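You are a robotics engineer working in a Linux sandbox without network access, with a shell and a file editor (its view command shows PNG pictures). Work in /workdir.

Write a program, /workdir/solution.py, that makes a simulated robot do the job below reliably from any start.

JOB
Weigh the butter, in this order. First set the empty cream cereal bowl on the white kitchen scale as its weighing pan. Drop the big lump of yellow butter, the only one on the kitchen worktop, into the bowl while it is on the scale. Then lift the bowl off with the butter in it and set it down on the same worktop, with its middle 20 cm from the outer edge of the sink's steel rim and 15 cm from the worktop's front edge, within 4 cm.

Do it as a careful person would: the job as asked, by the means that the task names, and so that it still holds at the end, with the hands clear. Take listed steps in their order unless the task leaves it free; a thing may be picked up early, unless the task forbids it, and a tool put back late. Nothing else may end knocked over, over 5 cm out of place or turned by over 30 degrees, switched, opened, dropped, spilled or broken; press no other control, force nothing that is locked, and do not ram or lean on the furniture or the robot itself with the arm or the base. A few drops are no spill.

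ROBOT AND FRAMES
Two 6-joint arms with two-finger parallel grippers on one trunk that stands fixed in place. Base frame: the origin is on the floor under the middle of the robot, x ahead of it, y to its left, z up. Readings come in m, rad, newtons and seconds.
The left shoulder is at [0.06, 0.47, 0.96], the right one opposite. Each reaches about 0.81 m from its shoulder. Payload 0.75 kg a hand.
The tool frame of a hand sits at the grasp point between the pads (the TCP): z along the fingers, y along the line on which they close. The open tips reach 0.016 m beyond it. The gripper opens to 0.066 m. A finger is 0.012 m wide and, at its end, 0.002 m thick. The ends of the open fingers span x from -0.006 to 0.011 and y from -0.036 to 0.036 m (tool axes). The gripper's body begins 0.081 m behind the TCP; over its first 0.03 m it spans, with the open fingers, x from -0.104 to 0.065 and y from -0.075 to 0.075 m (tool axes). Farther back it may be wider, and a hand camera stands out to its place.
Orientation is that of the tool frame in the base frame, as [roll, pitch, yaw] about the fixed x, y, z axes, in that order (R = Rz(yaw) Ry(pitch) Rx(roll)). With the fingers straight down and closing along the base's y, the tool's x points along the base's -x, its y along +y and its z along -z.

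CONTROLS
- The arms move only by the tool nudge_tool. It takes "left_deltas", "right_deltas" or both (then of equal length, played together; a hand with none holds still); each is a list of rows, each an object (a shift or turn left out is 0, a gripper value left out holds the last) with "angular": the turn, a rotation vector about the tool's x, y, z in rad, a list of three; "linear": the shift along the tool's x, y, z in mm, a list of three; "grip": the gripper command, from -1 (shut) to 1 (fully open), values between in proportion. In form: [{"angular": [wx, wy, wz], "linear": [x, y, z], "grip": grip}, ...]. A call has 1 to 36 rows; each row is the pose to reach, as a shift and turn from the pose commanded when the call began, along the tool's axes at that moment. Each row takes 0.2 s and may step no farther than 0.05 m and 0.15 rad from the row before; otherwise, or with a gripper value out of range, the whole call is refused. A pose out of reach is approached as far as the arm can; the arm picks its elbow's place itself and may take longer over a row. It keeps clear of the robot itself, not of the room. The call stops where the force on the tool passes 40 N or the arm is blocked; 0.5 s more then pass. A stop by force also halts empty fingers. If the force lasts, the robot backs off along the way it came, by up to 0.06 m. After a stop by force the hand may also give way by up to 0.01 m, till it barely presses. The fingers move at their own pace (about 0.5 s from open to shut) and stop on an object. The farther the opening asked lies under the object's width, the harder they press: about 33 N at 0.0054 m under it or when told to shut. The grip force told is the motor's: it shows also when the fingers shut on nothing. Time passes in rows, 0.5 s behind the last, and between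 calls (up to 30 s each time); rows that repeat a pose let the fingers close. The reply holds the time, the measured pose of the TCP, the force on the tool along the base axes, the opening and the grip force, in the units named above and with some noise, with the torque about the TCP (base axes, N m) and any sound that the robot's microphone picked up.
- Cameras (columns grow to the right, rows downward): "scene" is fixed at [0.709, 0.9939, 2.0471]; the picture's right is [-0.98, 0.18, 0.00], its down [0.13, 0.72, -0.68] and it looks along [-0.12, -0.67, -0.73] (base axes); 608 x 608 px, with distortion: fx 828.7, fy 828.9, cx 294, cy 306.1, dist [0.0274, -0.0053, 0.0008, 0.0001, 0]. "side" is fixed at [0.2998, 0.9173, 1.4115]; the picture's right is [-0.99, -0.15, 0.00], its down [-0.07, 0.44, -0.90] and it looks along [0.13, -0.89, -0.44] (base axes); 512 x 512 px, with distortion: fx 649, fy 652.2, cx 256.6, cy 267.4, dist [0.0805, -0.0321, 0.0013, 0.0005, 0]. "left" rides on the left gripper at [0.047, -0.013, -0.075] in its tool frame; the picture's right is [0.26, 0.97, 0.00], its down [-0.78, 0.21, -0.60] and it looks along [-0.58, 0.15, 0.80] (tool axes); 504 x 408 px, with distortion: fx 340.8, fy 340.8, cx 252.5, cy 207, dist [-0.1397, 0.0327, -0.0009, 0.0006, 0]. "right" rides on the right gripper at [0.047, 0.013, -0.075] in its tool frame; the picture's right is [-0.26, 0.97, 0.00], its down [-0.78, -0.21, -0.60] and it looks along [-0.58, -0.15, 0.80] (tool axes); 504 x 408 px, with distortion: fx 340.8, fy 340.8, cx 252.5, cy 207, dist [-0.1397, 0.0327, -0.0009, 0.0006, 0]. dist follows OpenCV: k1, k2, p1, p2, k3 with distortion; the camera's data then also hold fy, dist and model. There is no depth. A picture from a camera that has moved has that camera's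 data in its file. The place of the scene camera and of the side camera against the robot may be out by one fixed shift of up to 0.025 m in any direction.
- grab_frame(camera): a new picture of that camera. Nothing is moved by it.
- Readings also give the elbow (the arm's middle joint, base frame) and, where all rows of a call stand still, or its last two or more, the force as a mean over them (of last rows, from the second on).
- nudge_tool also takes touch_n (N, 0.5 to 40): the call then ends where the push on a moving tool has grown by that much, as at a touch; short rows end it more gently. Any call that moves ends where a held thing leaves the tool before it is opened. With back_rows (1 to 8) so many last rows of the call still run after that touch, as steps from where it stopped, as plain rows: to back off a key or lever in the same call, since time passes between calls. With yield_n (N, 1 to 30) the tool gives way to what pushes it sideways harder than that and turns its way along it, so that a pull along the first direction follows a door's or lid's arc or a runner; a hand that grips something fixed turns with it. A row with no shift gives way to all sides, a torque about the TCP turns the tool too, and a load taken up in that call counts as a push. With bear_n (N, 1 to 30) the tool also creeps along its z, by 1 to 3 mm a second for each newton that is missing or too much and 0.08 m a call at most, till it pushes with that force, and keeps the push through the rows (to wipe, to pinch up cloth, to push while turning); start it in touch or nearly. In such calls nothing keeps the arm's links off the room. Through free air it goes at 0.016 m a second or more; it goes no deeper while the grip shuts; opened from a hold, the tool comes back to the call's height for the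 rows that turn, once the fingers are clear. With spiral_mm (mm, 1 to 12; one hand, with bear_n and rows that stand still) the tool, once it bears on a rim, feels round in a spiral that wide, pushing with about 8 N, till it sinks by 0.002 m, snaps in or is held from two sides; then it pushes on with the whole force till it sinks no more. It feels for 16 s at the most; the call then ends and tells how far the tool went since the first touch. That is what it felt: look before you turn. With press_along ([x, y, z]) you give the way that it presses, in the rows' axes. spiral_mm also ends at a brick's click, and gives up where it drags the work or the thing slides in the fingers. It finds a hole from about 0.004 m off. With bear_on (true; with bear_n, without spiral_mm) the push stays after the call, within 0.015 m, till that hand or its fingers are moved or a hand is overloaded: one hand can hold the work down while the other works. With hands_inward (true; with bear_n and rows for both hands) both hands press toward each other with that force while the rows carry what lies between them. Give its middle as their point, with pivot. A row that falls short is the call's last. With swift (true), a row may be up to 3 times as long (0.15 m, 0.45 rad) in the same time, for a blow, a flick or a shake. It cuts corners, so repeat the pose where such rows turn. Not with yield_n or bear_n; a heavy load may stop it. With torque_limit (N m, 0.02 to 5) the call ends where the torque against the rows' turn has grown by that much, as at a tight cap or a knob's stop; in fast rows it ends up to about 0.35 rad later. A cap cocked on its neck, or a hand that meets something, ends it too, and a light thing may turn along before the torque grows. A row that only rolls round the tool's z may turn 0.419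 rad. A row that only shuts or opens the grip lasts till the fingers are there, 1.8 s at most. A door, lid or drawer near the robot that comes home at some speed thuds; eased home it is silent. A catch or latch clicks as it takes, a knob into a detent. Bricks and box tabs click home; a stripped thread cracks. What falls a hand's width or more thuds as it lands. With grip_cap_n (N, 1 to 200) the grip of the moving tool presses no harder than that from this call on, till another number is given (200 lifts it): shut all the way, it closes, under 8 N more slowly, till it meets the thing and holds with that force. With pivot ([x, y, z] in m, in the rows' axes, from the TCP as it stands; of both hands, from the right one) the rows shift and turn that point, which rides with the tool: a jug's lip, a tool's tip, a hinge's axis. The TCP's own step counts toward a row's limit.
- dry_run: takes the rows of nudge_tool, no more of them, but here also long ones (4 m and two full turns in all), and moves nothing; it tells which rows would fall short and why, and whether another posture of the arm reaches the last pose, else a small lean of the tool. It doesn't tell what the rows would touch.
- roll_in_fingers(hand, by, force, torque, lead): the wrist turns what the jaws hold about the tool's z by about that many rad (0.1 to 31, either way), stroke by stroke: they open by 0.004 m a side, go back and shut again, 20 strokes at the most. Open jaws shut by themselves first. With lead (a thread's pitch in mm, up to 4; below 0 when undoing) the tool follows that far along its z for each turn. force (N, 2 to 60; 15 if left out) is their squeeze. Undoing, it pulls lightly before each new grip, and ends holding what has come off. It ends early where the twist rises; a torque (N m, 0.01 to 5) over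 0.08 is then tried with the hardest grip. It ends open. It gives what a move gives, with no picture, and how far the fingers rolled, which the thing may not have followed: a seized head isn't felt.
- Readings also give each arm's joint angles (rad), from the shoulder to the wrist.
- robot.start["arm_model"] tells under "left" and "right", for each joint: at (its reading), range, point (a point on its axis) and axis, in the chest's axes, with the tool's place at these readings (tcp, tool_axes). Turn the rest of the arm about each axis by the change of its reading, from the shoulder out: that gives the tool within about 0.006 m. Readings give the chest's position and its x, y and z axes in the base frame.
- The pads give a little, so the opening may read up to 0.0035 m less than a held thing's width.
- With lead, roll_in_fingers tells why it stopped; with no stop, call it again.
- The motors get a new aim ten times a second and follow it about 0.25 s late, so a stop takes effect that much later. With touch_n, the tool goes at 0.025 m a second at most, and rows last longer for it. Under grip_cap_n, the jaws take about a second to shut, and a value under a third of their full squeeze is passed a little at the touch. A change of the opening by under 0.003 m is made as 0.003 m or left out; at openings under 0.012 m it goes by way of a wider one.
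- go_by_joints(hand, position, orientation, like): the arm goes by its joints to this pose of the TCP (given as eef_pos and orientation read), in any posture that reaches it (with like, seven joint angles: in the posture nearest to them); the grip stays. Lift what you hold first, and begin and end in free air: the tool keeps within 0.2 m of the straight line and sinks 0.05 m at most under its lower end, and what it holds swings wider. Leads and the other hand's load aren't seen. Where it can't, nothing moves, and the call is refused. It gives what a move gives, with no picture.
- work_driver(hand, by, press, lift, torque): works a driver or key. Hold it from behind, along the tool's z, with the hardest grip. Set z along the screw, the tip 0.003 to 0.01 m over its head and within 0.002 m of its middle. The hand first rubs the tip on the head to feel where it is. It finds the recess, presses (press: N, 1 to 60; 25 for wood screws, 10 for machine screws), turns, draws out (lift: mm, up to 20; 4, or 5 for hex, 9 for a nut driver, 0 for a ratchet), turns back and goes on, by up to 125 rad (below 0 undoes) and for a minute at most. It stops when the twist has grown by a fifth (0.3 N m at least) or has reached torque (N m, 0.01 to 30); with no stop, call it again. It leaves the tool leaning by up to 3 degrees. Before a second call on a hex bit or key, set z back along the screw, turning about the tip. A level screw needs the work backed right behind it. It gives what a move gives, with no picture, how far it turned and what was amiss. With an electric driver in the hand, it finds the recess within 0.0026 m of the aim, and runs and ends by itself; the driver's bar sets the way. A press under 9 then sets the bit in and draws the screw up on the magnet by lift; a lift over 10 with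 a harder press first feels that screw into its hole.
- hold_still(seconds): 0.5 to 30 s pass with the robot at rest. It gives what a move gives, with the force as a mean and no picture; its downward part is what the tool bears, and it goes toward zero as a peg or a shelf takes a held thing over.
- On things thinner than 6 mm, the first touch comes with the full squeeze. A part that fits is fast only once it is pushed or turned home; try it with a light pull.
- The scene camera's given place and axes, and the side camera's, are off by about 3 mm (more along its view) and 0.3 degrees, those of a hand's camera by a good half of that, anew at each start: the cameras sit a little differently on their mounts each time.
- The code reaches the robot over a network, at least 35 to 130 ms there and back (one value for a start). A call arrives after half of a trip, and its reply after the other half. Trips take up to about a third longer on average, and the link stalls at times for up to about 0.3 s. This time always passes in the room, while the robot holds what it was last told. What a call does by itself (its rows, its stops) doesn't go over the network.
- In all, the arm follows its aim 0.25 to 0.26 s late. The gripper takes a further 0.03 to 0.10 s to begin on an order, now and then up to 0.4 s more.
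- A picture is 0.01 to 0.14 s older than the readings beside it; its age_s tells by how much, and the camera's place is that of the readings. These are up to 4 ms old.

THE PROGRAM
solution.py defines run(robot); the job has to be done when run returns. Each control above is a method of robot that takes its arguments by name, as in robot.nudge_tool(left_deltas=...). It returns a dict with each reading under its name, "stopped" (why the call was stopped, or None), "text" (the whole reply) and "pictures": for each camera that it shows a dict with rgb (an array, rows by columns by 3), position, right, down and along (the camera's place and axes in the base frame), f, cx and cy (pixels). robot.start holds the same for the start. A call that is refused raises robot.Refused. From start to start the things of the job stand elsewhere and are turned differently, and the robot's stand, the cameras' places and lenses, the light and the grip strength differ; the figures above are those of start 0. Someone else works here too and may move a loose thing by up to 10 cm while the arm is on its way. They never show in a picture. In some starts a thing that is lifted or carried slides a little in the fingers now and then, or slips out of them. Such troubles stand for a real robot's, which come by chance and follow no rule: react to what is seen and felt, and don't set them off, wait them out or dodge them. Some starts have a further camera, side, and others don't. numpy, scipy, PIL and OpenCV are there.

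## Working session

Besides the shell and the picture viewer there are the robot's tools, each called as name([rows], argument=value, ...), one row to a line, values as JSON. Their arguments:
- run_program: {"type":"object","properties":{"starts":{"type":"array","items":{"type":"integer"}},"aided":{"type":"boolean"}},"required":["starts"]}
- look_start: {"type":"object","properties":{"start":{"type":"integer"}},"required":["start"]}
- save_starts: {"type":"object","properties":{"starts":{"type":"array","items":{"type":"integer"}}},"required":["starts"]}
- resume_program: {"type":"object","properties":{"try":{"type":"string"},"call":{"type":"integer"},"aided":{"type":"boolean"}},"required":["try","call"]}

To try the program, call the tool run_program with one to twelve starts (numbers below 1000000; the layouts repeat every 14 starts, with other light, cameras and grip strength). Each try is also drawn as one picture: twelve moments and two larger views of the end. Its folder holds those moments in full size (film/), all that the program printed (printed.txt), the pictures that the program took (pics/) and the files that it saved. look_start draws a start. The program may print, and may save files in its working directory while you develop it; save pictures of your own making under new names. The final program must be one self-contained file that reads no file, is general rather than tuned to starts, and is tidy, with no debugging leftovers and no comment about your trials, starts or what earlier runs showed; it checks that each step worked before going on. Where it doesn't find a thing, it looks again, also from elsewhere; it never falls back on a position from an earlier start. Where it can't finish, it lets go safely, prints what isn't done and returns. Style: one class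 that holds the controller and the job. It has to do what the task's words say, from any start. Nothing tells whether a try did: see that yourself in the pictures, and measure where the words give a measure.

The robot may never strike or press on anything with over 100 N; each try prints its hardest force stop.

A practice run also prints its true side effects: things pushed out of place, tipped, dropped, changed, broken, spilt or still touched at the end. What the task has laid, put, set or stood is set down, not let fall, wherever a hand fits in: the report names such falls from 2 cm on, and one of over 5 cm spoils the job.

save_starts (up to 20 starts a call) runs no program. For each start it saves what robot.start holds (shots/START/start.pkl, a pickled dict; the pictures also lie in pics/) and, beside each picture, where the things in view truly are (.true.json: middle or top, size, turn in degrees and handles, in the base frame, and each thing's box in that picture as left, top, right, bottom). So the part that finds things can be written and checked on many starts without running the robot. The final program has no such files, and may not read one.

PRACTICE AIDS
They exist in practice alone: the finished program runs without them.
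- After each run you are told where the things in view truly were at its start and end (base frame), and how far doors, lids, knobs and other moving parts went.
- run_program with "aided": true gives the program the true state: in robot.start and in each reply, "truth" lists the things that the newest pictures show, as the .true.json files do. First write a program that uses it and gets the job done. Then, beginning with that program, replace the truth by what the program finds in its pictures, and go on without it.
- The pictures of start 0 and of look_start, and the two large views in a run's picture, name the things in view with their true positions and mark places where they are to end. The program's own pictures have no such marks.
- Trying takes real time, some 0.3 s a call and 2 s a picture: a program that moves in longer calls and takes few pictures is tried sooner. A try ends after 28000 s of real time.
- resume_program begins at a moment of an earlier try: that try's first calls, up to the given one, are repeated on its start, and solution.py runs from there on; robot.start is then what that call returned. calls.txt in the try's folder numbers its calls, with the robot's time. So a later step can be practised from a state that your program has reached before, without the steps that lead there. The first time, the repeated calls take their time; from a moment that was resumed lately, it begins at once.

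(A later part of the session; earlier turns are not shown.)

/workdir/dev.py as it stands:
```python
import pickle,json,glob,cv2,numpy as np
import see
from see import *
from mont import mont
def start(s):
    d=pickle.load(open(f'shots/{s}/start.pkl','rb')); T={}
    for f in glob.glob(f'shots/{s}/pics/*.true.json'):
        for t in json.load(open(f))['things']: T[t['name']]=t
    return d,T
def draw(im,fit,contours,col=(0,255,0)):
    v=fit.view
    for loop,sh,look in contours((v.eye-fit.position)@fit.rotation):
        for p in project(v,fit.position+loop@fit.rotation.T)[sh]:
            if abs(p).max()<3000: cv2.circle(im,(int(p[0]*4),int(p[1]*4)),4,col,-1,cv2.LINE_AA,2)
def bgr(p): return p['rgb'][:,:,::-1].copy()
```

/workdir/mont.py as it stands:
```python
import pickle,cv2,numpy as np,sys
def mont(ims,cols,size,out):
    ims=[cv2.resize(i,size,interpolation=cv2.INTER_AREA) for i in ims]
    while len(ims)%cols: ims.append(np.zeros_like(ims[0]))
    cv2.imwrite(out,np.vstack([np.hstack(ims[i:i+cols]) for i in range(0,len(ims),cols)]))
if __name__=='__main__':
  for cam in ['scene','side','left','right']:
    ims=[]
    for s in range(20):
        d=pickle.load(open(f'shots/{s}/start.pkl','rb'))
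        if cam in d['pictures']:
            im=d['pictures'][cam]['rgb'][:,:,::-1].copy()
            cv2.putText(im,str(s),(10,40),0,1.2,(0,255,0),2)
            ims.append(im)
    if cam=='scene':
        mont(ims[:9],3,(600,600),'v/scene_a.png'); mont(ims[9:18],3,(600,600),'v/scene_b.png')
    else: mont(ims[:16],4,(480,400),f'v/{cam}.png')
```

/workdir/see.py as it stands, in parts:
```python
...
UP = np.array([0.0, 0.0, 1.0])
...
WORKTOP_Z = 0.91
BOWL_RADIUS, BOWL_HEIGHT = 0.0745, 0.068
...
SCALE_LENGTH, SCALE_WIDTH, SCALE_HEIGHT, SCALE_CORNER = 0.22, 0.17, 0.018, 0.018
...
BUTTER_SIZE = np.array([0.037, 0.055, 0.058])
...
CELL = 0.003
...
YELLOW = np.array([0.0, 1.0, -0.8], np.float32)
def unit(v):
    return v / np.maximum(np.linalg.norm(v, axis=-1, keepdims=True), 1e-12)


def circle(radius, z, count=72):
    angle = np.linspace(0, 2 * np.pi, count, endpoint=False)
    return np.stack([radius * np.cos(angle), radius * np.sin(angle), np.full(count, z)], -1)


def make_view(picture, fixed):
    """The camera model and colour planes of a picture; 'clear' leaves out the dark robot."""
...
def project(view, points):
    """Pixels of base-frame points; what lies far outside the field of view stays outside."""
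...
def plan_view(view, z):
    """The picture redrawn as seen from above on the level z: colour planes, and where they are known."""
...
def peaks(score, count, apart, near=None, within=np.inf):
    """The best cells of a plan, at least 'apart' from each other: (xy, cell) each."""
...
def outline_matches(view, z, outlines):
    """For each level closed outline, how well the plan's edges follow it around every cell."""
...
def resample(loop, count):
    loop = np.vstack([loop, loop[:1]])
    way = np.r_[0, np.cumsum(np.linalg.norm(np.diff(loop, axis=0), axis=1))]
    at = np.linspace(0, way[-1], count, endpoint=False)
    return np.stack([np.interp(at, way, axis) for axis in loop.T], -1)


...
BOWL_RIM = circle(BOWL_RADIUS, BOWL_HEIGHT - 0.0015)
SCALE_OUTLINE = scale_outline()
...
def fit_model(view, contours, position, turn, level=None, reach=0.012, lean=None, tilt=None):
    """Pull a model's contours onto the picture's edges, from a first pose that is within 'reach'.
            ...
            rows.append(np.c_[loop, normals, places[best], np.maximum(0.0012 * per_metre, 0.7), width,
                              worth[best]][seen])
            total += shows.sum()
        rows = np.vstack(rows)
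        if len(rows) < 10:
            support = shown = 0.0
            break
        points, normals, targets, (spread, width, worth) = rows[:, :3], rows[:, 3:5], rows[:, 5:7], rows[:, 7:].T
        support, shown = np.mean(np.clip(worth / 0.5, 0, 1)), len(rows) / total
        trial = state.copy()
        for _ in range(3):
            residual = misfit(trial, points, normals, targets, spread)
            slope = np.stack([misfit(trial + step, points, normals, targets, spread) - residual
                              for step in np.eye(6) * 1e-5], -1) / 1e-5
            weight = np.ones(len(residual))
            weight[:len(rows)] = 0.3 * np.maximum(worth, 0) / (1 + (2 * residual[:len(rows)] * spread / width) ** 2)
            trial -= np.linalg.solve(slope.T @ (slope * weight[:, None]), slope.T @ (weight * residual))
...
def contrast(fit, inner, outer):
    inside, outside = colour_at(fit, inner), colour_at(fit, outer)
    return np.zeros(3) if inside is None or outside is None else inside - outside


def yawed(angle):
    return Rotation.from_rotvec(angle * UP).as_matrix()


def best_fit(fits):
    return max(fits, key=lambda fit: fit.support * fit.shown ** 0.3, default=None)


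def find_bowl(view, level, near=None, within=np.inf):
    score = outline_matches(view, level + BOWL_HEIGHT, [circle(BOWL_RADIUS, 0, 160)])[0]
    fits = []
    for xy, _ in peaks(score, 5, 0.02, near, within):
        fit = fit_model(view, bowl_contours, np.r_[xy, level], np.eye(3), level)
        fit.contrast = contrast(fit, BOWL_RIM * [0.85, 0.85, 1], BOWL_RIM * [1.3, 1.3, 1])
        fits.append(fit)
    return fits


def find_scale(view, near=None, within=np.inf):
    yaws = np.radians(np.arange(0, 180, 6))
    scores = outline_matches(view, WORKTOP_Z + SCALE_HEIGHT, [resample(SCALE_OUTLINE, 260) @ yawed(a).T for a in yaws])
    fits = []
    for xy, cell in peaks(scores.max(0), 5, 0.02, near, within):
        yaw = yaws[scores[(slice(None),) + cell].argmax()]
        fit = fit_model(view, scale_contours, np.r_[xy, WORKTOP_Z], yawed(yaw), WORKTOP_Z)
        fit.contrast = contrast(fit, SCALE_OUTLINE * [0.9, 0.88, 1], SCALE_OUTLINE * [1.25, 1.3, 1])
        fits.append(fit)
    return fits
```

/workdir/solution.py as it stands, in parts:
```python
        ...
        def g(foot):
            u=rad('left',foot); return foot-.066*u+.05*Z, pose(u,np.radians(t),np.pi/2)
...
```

View /workdir/v/a.png

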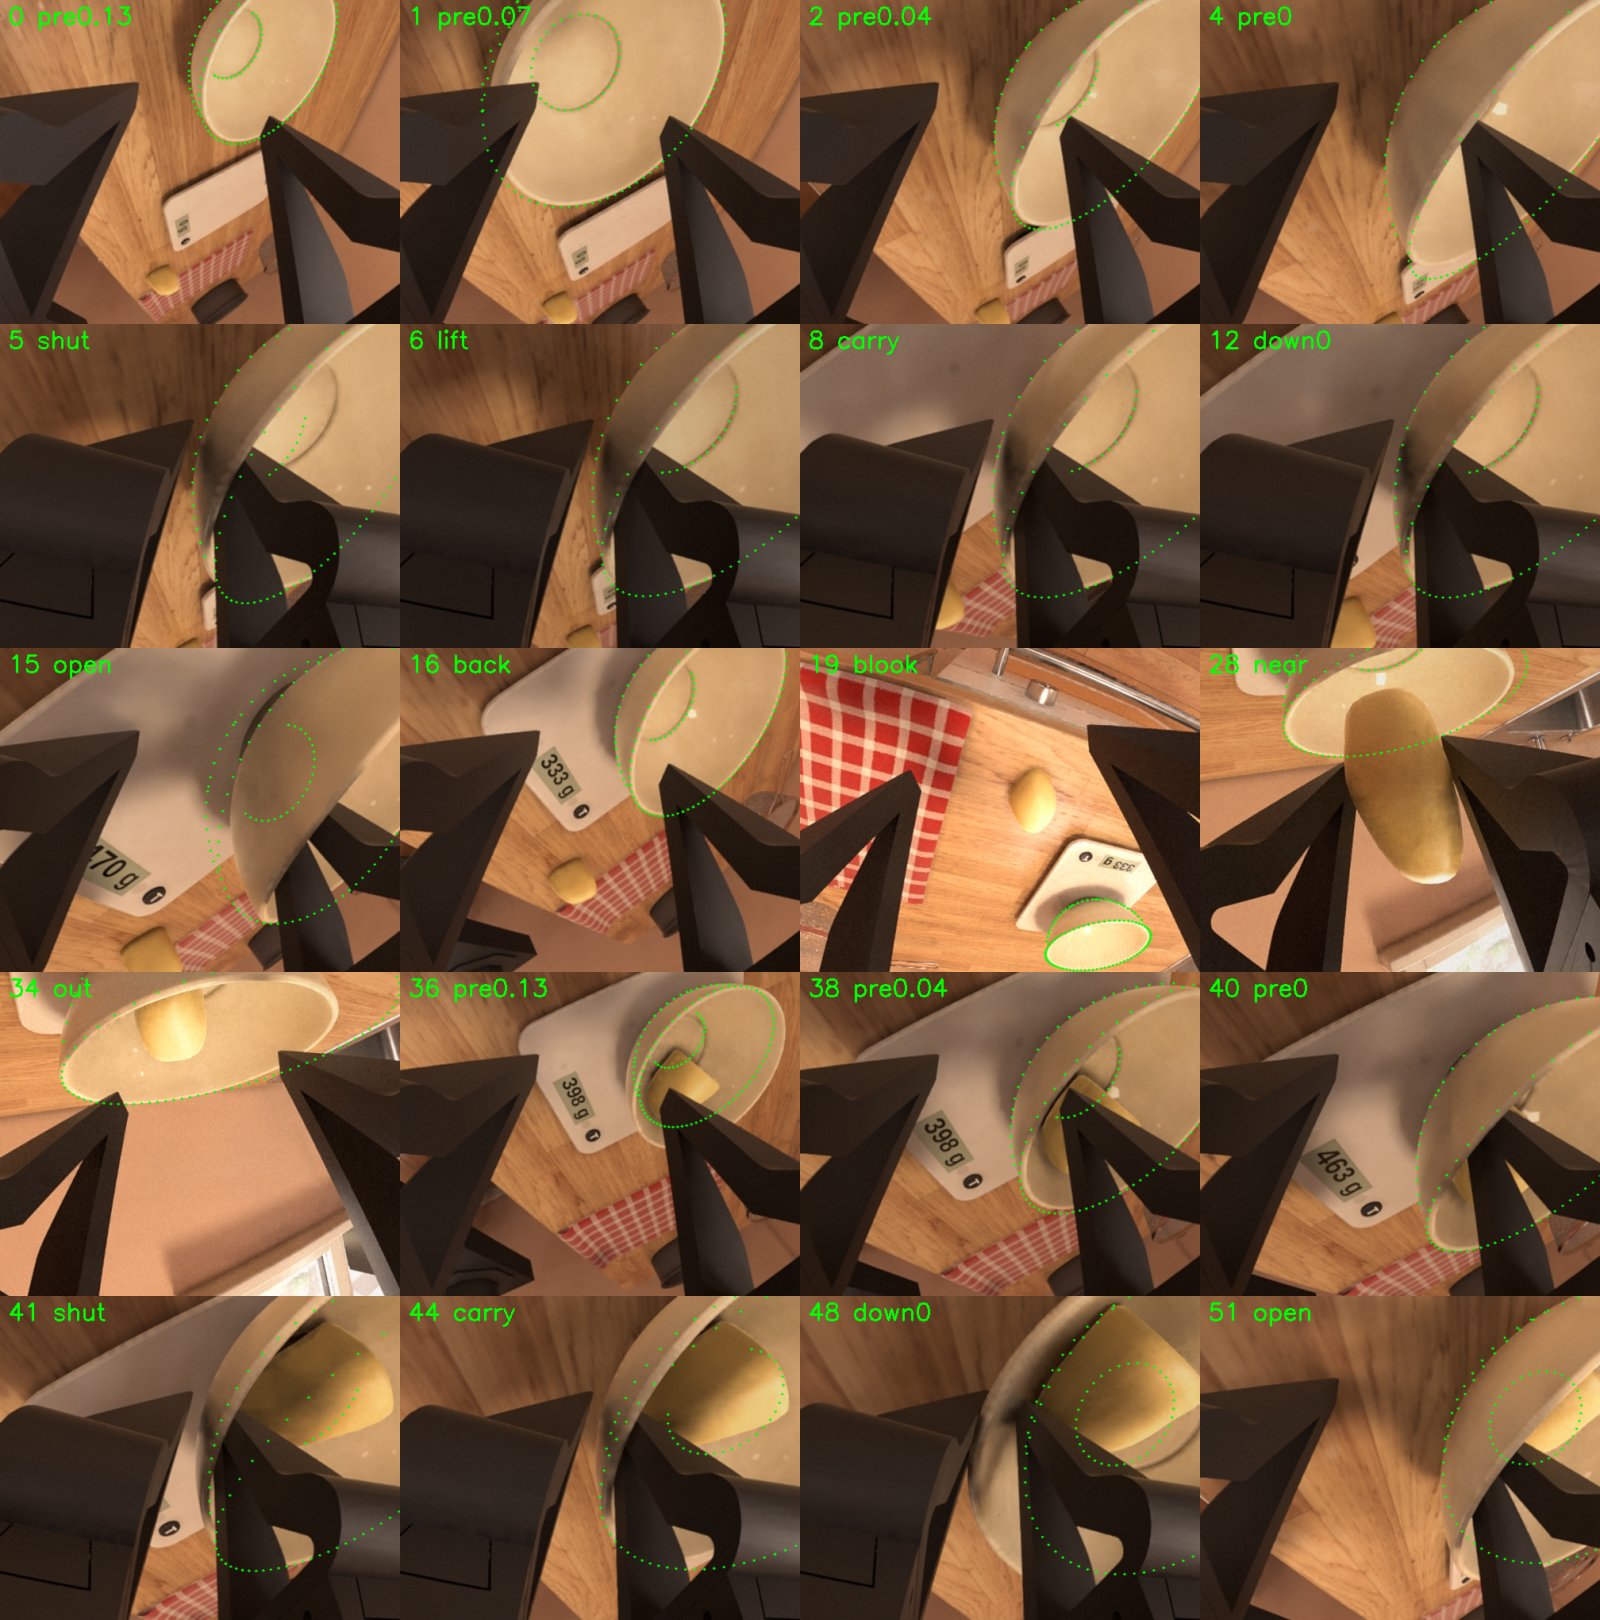

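```bash
cd /workdir; python3 - <<'E'
s=open('see.py').read()
s=s[:s.index('def best_fit')]
s=s.replace("support, shown = np.mean(np.clip(worth / 0.5, 0, 1)), len(rows) / total","support, shown = np.mean(worth), len(rows) / total")
s+='''def best_fit(fits):
    return max(fits, key=lambda fit: fit.support * fit.shown ** 0.3, default=None)


def seeming_sizes(view):
    """A hand camera's height is uncertain, so things may seem larger or smaller in its plan."""
    return [1.0] if view.fixed else [0.86, 0.93, 1.0, 1.07, 1.15]


def bowl_fits(view, level, near=None, within=np.inf):
    sizes = seeming_sizes(view)
    scores = outline_matches(view, level + BOWL_HEIGHT, [circle(BOWL_RADIUS * size, 0, 160) for size in sizes])
    fits = []
    for xy, cell in peaks(scores.max(0), 6, 0.012, near, within):
        rim = view.eye + (np.r_[xy, level + BOWL_HEIGHT] - view.eye) / sizes[scores[:, cell[0], cell[1]].argmax()]
        fits.append(fit_model(view, bowl_contours, rim - BOWL_HEIGHT * UP, np.eye(3), level, reach=0.008))
    for fit in fits:
        fit.contrast = contrast(fit, BOWL_RIM * [0.85, 0.85, 1], BOWL_RIM * [1.3, 1.3, 1])
    return fits


def scale_fits(view, near=None, within=np.inf):
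    yaws = np.radians(np.arange(0, 180, 6))
    outline = resample(SCALE_OUTLINE, 260)
    scores = outline_matches(view, WORKTOP_Z + SCALE_HEIGHT, [outline @ yawed(yaw).T for yaw in yaws])
    fits = []
    for xy, cell in peaks(scores.max(0), 6, 0.015, near, within):
        turn = yawed(yaws[scores[:, cell[0], cell[1]].argmax()])
        fit = fit_model(view, scale_contours, np.r_[xy, WORKTOP_Z], turn, WORKTOP_Z, reach=0.015)
        fit.contrast = contrast(fit, SCALE_OUTLINE * [0.9, 0.88, 1], SCALE_OUTLINE * [1.25, 1.3, 1])
        fits.append(fit)
    return fits


def yellow_spots(view, z, near=None, within=np.inf):
    """Spots of the butter's size that are yellower than all around them: (xy, by how much)."""
    planes, known = plan_view(view, z)
    yellow = planes @ YELLOW
    radius = np.hypot(*np.mgrid[-20:21, -20:21]) * CELL
    means = []
    for part, least in ((radius < 0.016, 0.5), (radius > 0.042, 0.15)):
        kernel = (part & (radius < 0.06)).astype(np.float32)
        share = cv2.filter2D(known, -1, kernel / kernel.sum())
        total = cv2.filter2D(yellow * known, -1, kernel / kernel.sum())
        means.append(np.where(share > least, total / np.maximum(share, least), np.nan))
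    score = np.nan_to_num(means[0] - np.fmax(means[1], np.median(yellow[known > 0]) if known.any() else 0))
    return [(xy, score[cell]) for xy, cell in peaks(score, 3, 0.05, near, within)]


def butter_fits(view, xy, level, lying=False):
    fits = []
    rest = Rotation.from_rotvec([0, np.pi / 2 * lying, 0]).as_matrix()
    for yaw in np.radians(np.arange(0, 360 if lying else 180, 30)):
        turn = yawed(yaw) @ rest
        middle = np.r_[xy, level + BUTTER_SIZE[0 if lying else 2] / 2]
        fits.append(fit_model(view, butter_contours, middle - turn[:, 2] * BUTTER_SIZE[2] / 2, turn, level, reach=0.01))
    return fits
'''
open('see.py','w').write(s)
E
cat > t3.py <<'E'
from dev import *
np.set_printoptions(precision=2,suppress=True,linewidth=200)
for s in range(20):
    d,T=start(s); u=np.array(T['butter piece']['centre'])
    out=''
    for c in ['scene','side']:
        v=make_view(d['pictures'][c],True)
        S=yellow_spots(v,.939)
        f=best_fit(butter_fits(v,S[0][0],.91))
        yaw=np.degrees(np.arctan2(f.rotation[1,0],f.rotation[0,0]))
        out+=f" | {c} {((S[0][0]-u[:2])*1000).round()} {S[0][1]:.2f} next {S[1][1]:.2f} fit {((f.position-u)[:2]*1000).round()} {f.support:.2f} yaw {(yaw-T['butter piece']['yaw']+90)%180-90:.0f}"
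    print(s,out)
ims=[]
L2=pickle.load(open('runs/002_start0/log.pkl','rb')); L3=pickle.load(open('runs/003_start5/log.pkl','rb'))
for l in L2[8:15]+L3[19:26]:
    tag,c,r=l[:3]; v=make_view(r['pictures'][c],False)
    U=[t for t in r['truth'] if t['name']=='butter piece']
    if not U: continue
    u=np.array(U[0]['centre'])
    S=yellow_spots(v,.939)
    F=butter_fits(v,S[0][0],.91); f=best_fit(F)
    Y=lambda f:(np.degrees(np.arctan2(f.rotation[1,0],f.rotation[0,0]))-U[0]['yaw']+90)%180-90
    print(tag,f"{((S[0][0]-u[:2])*1000).round()} {S[0][1]:.2f} next {S[1][1]:.2f} fit {((f.position+.029*f.up-u)*1000).round()} {f.support:.2f} lean {np.degrees(f.lean).round()} yaw {Y(f):.0f}",[(round(Y(g)),round(float(g.support),2)) for g in F],f'lying {best_fit(butter_fits(v,S[0][0],.91,True)).support:.2f}')
    im=bgr(r['pictures'][c]); draw(im,f,butter_contours,(255,0,0)); p=project(v,f.position+.029*f.up).astype(int)
    im=cv2.copyMakeBorder(im,130,130,130,130,0)[p[1]:p[1]+260,p[0]:p[0]+260]; ims.append(im)
mont(ims,5,(260,260),'v/a.png')
E
python3 t3.py
```

```text
0  | scene [7. 3.] 0.23 next 0.09 fit [13.  8.] 0.72 yaw 0 | side [ 10. -39.] 0.28 next 0.20 fit [  9. -17.] 0.74 yaw 3
1  | scene [-21.  -4.] 0.23 next 0.13 fit [-21. -21.] 0.71 yaw 17 | side [-9. 29.] 0.27 next 0.26 fit [-11.  -0.] 0.83 yaw -37
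2  | scene [  9. -13.] 0.26 next 0.20 fit [-1. 11.] 0.57 yaw 16 | side [  0. -19.] 0.29 next 0.19 fit [-2. -5.] 0.75 yaw 29
3  | scene [-10. -13.] 0.26 next 0.17 fit [-6.  5.] 0.66 yaw 5 | side [  8. -16.] 0.41 next 0.20 fit [ 4. 30.] 0.68 yaw -48
4  | scene [-15.   4.] 0.24 next 0.16 fit [-9. 18.] 0.76 yaw 15 | side [-9.  4.] 0.27 next 0.19 fit [-5. 22.] 0.76 yaw 47
5  | scene [14.  3.] 0.22 next 0.08 fit [7. 6.] 0.81 yaw 5 | side [11. -9.] 0.28 next 0.12 fit [12. -3.] 0.70 yaw 7
6  | scene [17.  3.] 0.19 next 0.09 fit [13.  2.] 0.77 yaw -5 | side [ -4. -57.] 0.27 next 0.21 fit [10.  5.] 0.66 yaw 65
7  | scene [13. -6.] 0.26 next 0.09 fit [12. -7.] 0.74 yaw 17 | side [  7. -21.] 0.27 next 0.18 fit [ 11. -11.] 0.88 yaw 11
8  | scene [  2. -48.] 0.31 next 0.16 fit [  5. -16.] 0.77 yaw -4 | side [ 11. -45.] 0.28 next 0.27 fit [12.  3.] 0.78 yaw 26
9  | scene [ -9. -10.] 0.27 next 0.10 fit [-10. -20.] 0.74 yaw -19 | side [-6. 20.] 0.27 next 0.24 fit [-11.  -8.] 0.85 yaw -16
10  | scene [-15.  11.] 0.23 next 0.11 fit [-6. 25.] 0.73 yaw 9 | side [ 3. 23.] 0.28 next 0.22 fit [ 4. 31.] 0.78 yaw 8
11  | scene [ 6. 15.] 0.22 next 0.11 fit [ 5. 11.] 0.67 yaw 7 | side [ 15. -21.] 0.30 next 0.20 fit [13.  9.] 0.71 yaw 45
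12  | scene [-5. -2.] 0.28 next 0.15 fit [-3.  9.] 0.67 yaw -1 | side [13.  7.] 0.30 next 0.19 fit [ 8. 19.] 0.70 yaw -29
13  | scene [5. 6.] 0.23 next 0.10 fit [5. 8.] 0.74 yaw -6 | side [11. 18.] 0.27 next 0.16 fit [13. 22.] 0.68 yaw -13
14  | scene [  1. -12.] 0.27 next 0.12 fit [ 6. -3.] 0.64 yaw -0 | side [ 43. -45.] 0.24 next 0.20 fit [ 11. -15.] 0.86 yaw 28
15  | scene [18. 11.] 0.28 next 0.08 fit [20.  5.] 0.72 yaw -14 | side [12.  5.] 0.28 next 0.25 fit [12.  7.] 0.88 yaw -66
16  | scene [18. -7.] 0.28 next 0.21 fit [ 6. 17.] 0.57 yaw 4 | side [ 3. -1.] 0.24 next 0.19 fit [6. 8.] 0.76 yaw 8
17  | scene [-13. -10.] 0.24 next 0.11 fit [-18. -12.] 0.70 yaw -3 | side [ 11. -43.] 0.30 next 0.21 fit [-11. -14.] 0.84 yaw -16
18  | scene [15.  1.] 0.24 next 0.10 fit [16. -0.] 0.74 yaw 16 | side [21.  4.] 0.27 next 0.16 fit [22.  9.] 0.65 yaw 43
19  | scene [ -1. -12.] 0.28 next 0.10 fit [-7.  4.] 0.70 yaw -12 | side [-10. -30.] 0.31 next 0.23 fit [-10. -11.] 0.79 yaw -30
blook [-2. 27.] 0.28 next 0.10 fit [-14.  14.  -1.] 0.53 lean [-1. -0.] yaw 26 [(25, 0.51), (10, 0.47), (26, 0.53), (31, 0.5), (46, 0.53), (-30, 0.4)] lying 0.67
b0 [-8. 12.] 0.16 next 0.11 fit [-7.  4. -3.] 0.53 lean [-1.  0.] yaw 22 [(11, 0.44), (20, 0.51), (22, 0.53), (49, 0.4), (68, 0.42), (-47, 0.37)] lying 0.59
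bl0 [16. -3.] 0.15 next 0.10 fit [ 9.  7. -1.] 0.39 lean [-1.  0.] yaw -89 [(-89, 0.39), (-26, 0.37), (70, 0.28), (68, 0.32), (69, 0.32), (72, 0.33)] lying 0.45
b1 [10. -3.] 0.23 next 0.12 fit [-13.  15.   7.] 0.72 lean [-1. -1.] yaw 17 [(4, 0.52), (0, 0.38), (17, 0.72), (27, 0.59), (48, 0.42), (-5, 0.46)] lying 0.45
bl1 [19. -6.] 0.28 next 0.18 fit [-16.  15.  16.] 0.52 lean [-1. -2.] yaw 13 [(23, 0.41), (13, 0.52), (27, 0.41), (14, 0.47), (87, 0.35), (-80, 0.3)] lying 0.48
b2 [ 7. -3.] 0.29 next 0.13 fit [-5.  9. -4.] 0.67 lean [0. 1.] yaw 14 [(-23, 0.48), (-21, 0.48), (-8, 0.52), (14, 0.67), (-34, 0.45), (-26, 0.49)] lying 0.46
bl2 [13. -9.] 0.38 next 0.28 fit [-5.  7. 10.] 0.51 lean [-1. -1.] yaw -3 [(-5, 0.46), (-3, 0.51), (18, 0.37), (2, 0.46), (-82, 0.36), (-71, 0.32)] lying 0.47
blook [-4.  9.] 0.29 next 0.09 fit [-8.  0.  3.] 0.63 lean [-2. -2.] yaw 19 [(85, 0.33), (-13, 0.52), (19, 0.62), (19, 0.6), (19, 0.63), (59, 0.33)] lying 0.50
b0.12 [-7.  0.] 0.26 next 0.08 fit [-2. -1. -5.] 0.77 lean [-1.  0.] yaw 9 [(8, 0.76), (9, 0.75), (9, 0.76), (9, 0.76), (9, 0.77), (8, 0.75)] lying 0.42
b0.08 [-7.  3.] 0.23 next 0.06 fit [-2.  0. -5.] 0.79 lean [-1.  0.] yaw 7 [(4, 0.69), (7, 0.79), (7, 0.79), (8, 0.78), (7, 0.77), (8, 0.78)] lying 0.42
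b0.06 [-10.   3.] 0.24 next 0.07 fit [-2.  1. -6.] 0.79 lean [-2.  2.] yaw 5 [(3, 0.71), (6, 0.79), (5, 0.78), (5, 0.79), (5, 0.78), (5, 0.78)] lying 0.46
b0.06 [-10.   3.] 0.25 next 0.07 fit [-1.  1. -7.] 0.79 lean [-1.  1.] yaw 5 [(4, 0.75), (6, 0.79), (5, 0.79), (4, 0.79), (5, 0.79), (5, 0.79)] lying 0.45
b0.04 [-10.   3.] 0.24 next 0.07 fit [-1.  1. -7.] 0.79 lean [-2.  2.] yaw 4 [(-38, 0.44), (4, 0.78), (5, 0.78), (4, 0.77), (4, 0.78), (4, 0.79)] lying 0.46
b0.0 [-10.   3.] 0.19 next 0.09 fit [-1.  1. -8.] 0.73 lean [-1.  1.] yaw 4 [(-32, 0.59), (-11, 0.62), (4, 0.72), (3, 0.71), (4, 0.73), (4, 0.73)] lying 0.46
```

View /workdir/v/a.png

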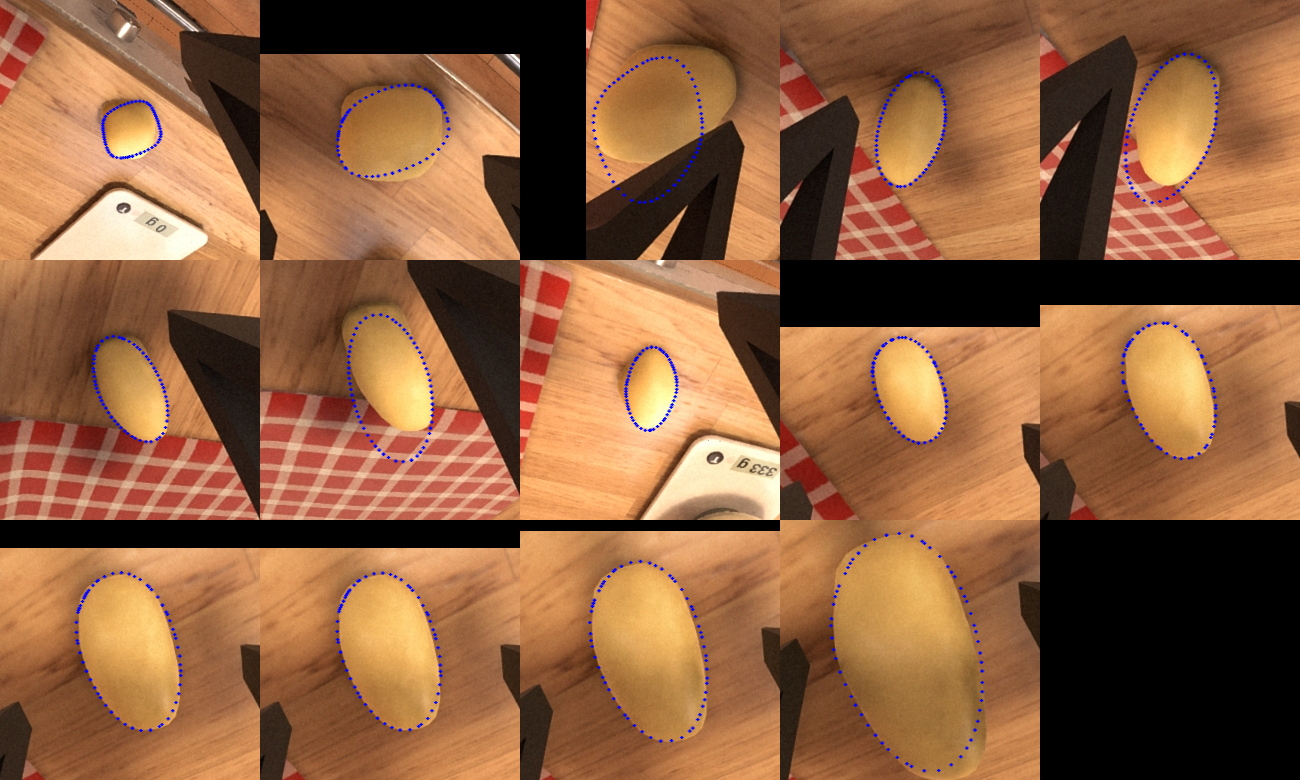

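```bash
cd /workdir; cat > ctl.py <<'E'


# The arms, in metres and radians.
HANDS = ("left", "right")
UPPER_ARM, FOREARM, HAND_LENGTH = 0.306, 0.3, 0.2
PLANNED_STRETCH, FULL_STRETCH = 0.59, 0.602
WRIST_BEND = 2.1
FULL_OPENING = 0.066


def tool_frame(heading, lean=0.0, roll=0.0):
    """The tool's axes with the fingers leaning from straight down toward a level heading, then rolled."""
    z = np.sin(lean) * heading - np.cos(lean) * UP
    x = -np.cos(lean) * heading - np.sin(lean) * UP
    return np.c_[x, np.cross(z, x), z] @ yawed(roll)


class Unfinished(Exception):
    pass


class ButterWeigher:
    def __init__(self, robot):
        self.robot = robot
        self.state = dict(robot.start)
        chest = np.array(self.state["chest position"])
        self.shoulder = {hand: chest + self.state["arm_model"][hand]["point"][1] for hand in HANDS}
        self.aim = {hand: self.pose(hand) for hand in HANDS}

    def pose(self, hand):
        return (np.array(self.state[hand + "_eef_pos"]),
                Rotation.from_euler("xyz", self.state[hand + "_orientation"]).as_matrix())

    def heading(self, hand, point):
        """The level direction from a shoulder to a point."""
        return unit((point - self.shoulder[hand]) * [1, 1, 0])

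    def wrist(self, hand, position, frame):
        return position - HAND_LENGTH * frame[:, 2] - self.shoulder[hand]

    def reachable(self, hand, position, frame):
        wrist = self.wrist(hand, position, frame)
        stretch = np.linalg.norm(wrist)
        if not 0.22 < stretch < PLANNED_STRETCH:
            return False
        dip = np.arccos((stretch ** 2 + FOREARM ** 2 - UPPER_ARM ** 2) / (2 * stretch * FOREARM))
        rise = np.arcsin(wrist[2] / stretch) - dip
        forearm = np.cos(rise) * unit(wrist * [1, 1, 0]) + np.sin(rise) * UP
        return 0.15 < np.arccos(forearm @ frame[:, 2]) < WRIST_BEND

    def send(self, hand, position, frame, pace=0.035, opening=None, **options):
        """Command a straight move of the aim, kept within the arm's reach; tells whether it ran to its end."""
        wrist = self.wrist(hand, position, frame)
        position = position - unit(wrist) * max(np.linalg.norm(wrist) - FULL_STRETCH, 0)
        start, start_frame = self.aim[hand]
        shift = start_frame.T @ (position - start)
        turn = Rotation.from_matrix(start_frame.T @ frame).as_rotvec()
        count = int(min(max(np.linalg.norm(shift) / pace, np.linalg.norm(turn) / 0.13, 0 if opening is None else 2), 34)) + 1
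        rows = []
        for share in np.r_[np.linspace(0, 1, count + 1)[1:], 1]:
            rows.append({"linear": (1000 * share * shift).tolist(), "angular": (share * turn).tolist()})
            if opening is not None:
                rows[-1]["grip"] = float(np.clip(2 * opening / FULL_OPENING - 1, -1, 1))
        reply = self.robot.nudge_tool(**{hand + "_deltas": rows}, **options)
        self.state.update(reply)
        finished = not reply["stopped"] and "short" not in reply["text"]
        self.aim[hand] = (position, frame) if finished else self.pose(hand)
        if not finished: print("STOP", reply["stopped"], reply["text"][:300])
        return finished

    def move(self, hand, position, frame=None, within=0.02, **options):
        """Bring the hand to a pose. The soft arm rests off its aim, so the aim is corrected by the readings."""
        frame = self.aim[hand][1] if frame is None else frame
        for _ in range(4):
            if not self.send(hand, position + self.aim[hand][0] - self.pose(hand)[0], frame, **options):
                return False
            if np.linalg.norm(position - self.pose(hand)[0]) < within:
                break
        return True
E
cat > collect.py <<'E'

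import pickle
def run(robot):
    J=ButterWeigher(robot); log=[]; T={t['name']:t for t in robot.start['truth']}
    def shot(c,tag):
        r=robot.grab_frame(camera=c); T.update({t['name']:t for t in r['truth']})
        log.append((tag,c,r,dict(J.state,pictures=None),dict(T))); return r
    def go(h,p,yaw,lean0=0):
        for lean in np.radians(np.arange(lean0,60,3)):
            u=J.heading(h,p); F=tool_frame(u,lean,np.arctan2(u[1],u[0])-yaw)
            if J.reachable(h,p,F): break
        ok=J.move(h,p,F); print(h,p.round(3),round(np.degrees(lean)),ok,((J.pose(h)[0]-p)*1000).round(),J.state[h+'_joint angles'])
    G=np.array(T['kitchen scale pan']['top'])+[-.088,.2,-.018]
    go('left',np.array([.3,.36,1.18]),0)
    for tag,d,yaw in (('A',(-.1,0,.29),0),('D',(-.1,.14,.29),0),('C',(-.1,.14,.29),-.8),('B',(-.06,.16,.27),-1.57),('E',(-.02,.2,.25),-1.57)):
        go('left',G+d,yaw); shot('left',tag)
    go('left',np.array([.3,.36,1.18]),0)
    h='right'
    go(h,np.array([.3,-.3,1.16]),0)
    b=np.array(T['butter piece']['centre']); u=J.heading(h,b); a0=np.arctan2(u[1],u[0])
    for k,(back,up,da) in enumerate(((.1,.16,0),(.03,.08,0),(.07,.09,-.7),(.1,.07,-1.4),(.03,.09,-1.6),(.09,.08,0),(.03,.09,.7),(.09,.08,1.3))):
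        b=np.array(T['butter piece']['centre']); a=a0+da
        go(h,b+up*UP-back*np.array([np.cos(a),np.sin(a),0]),a); shot(h,f'u{k}')
    pickle.dump(log,open('log.pkl','wb'))
E
cat see.py ctl.py collect.py > solution.py
```

```text
(no output)
```

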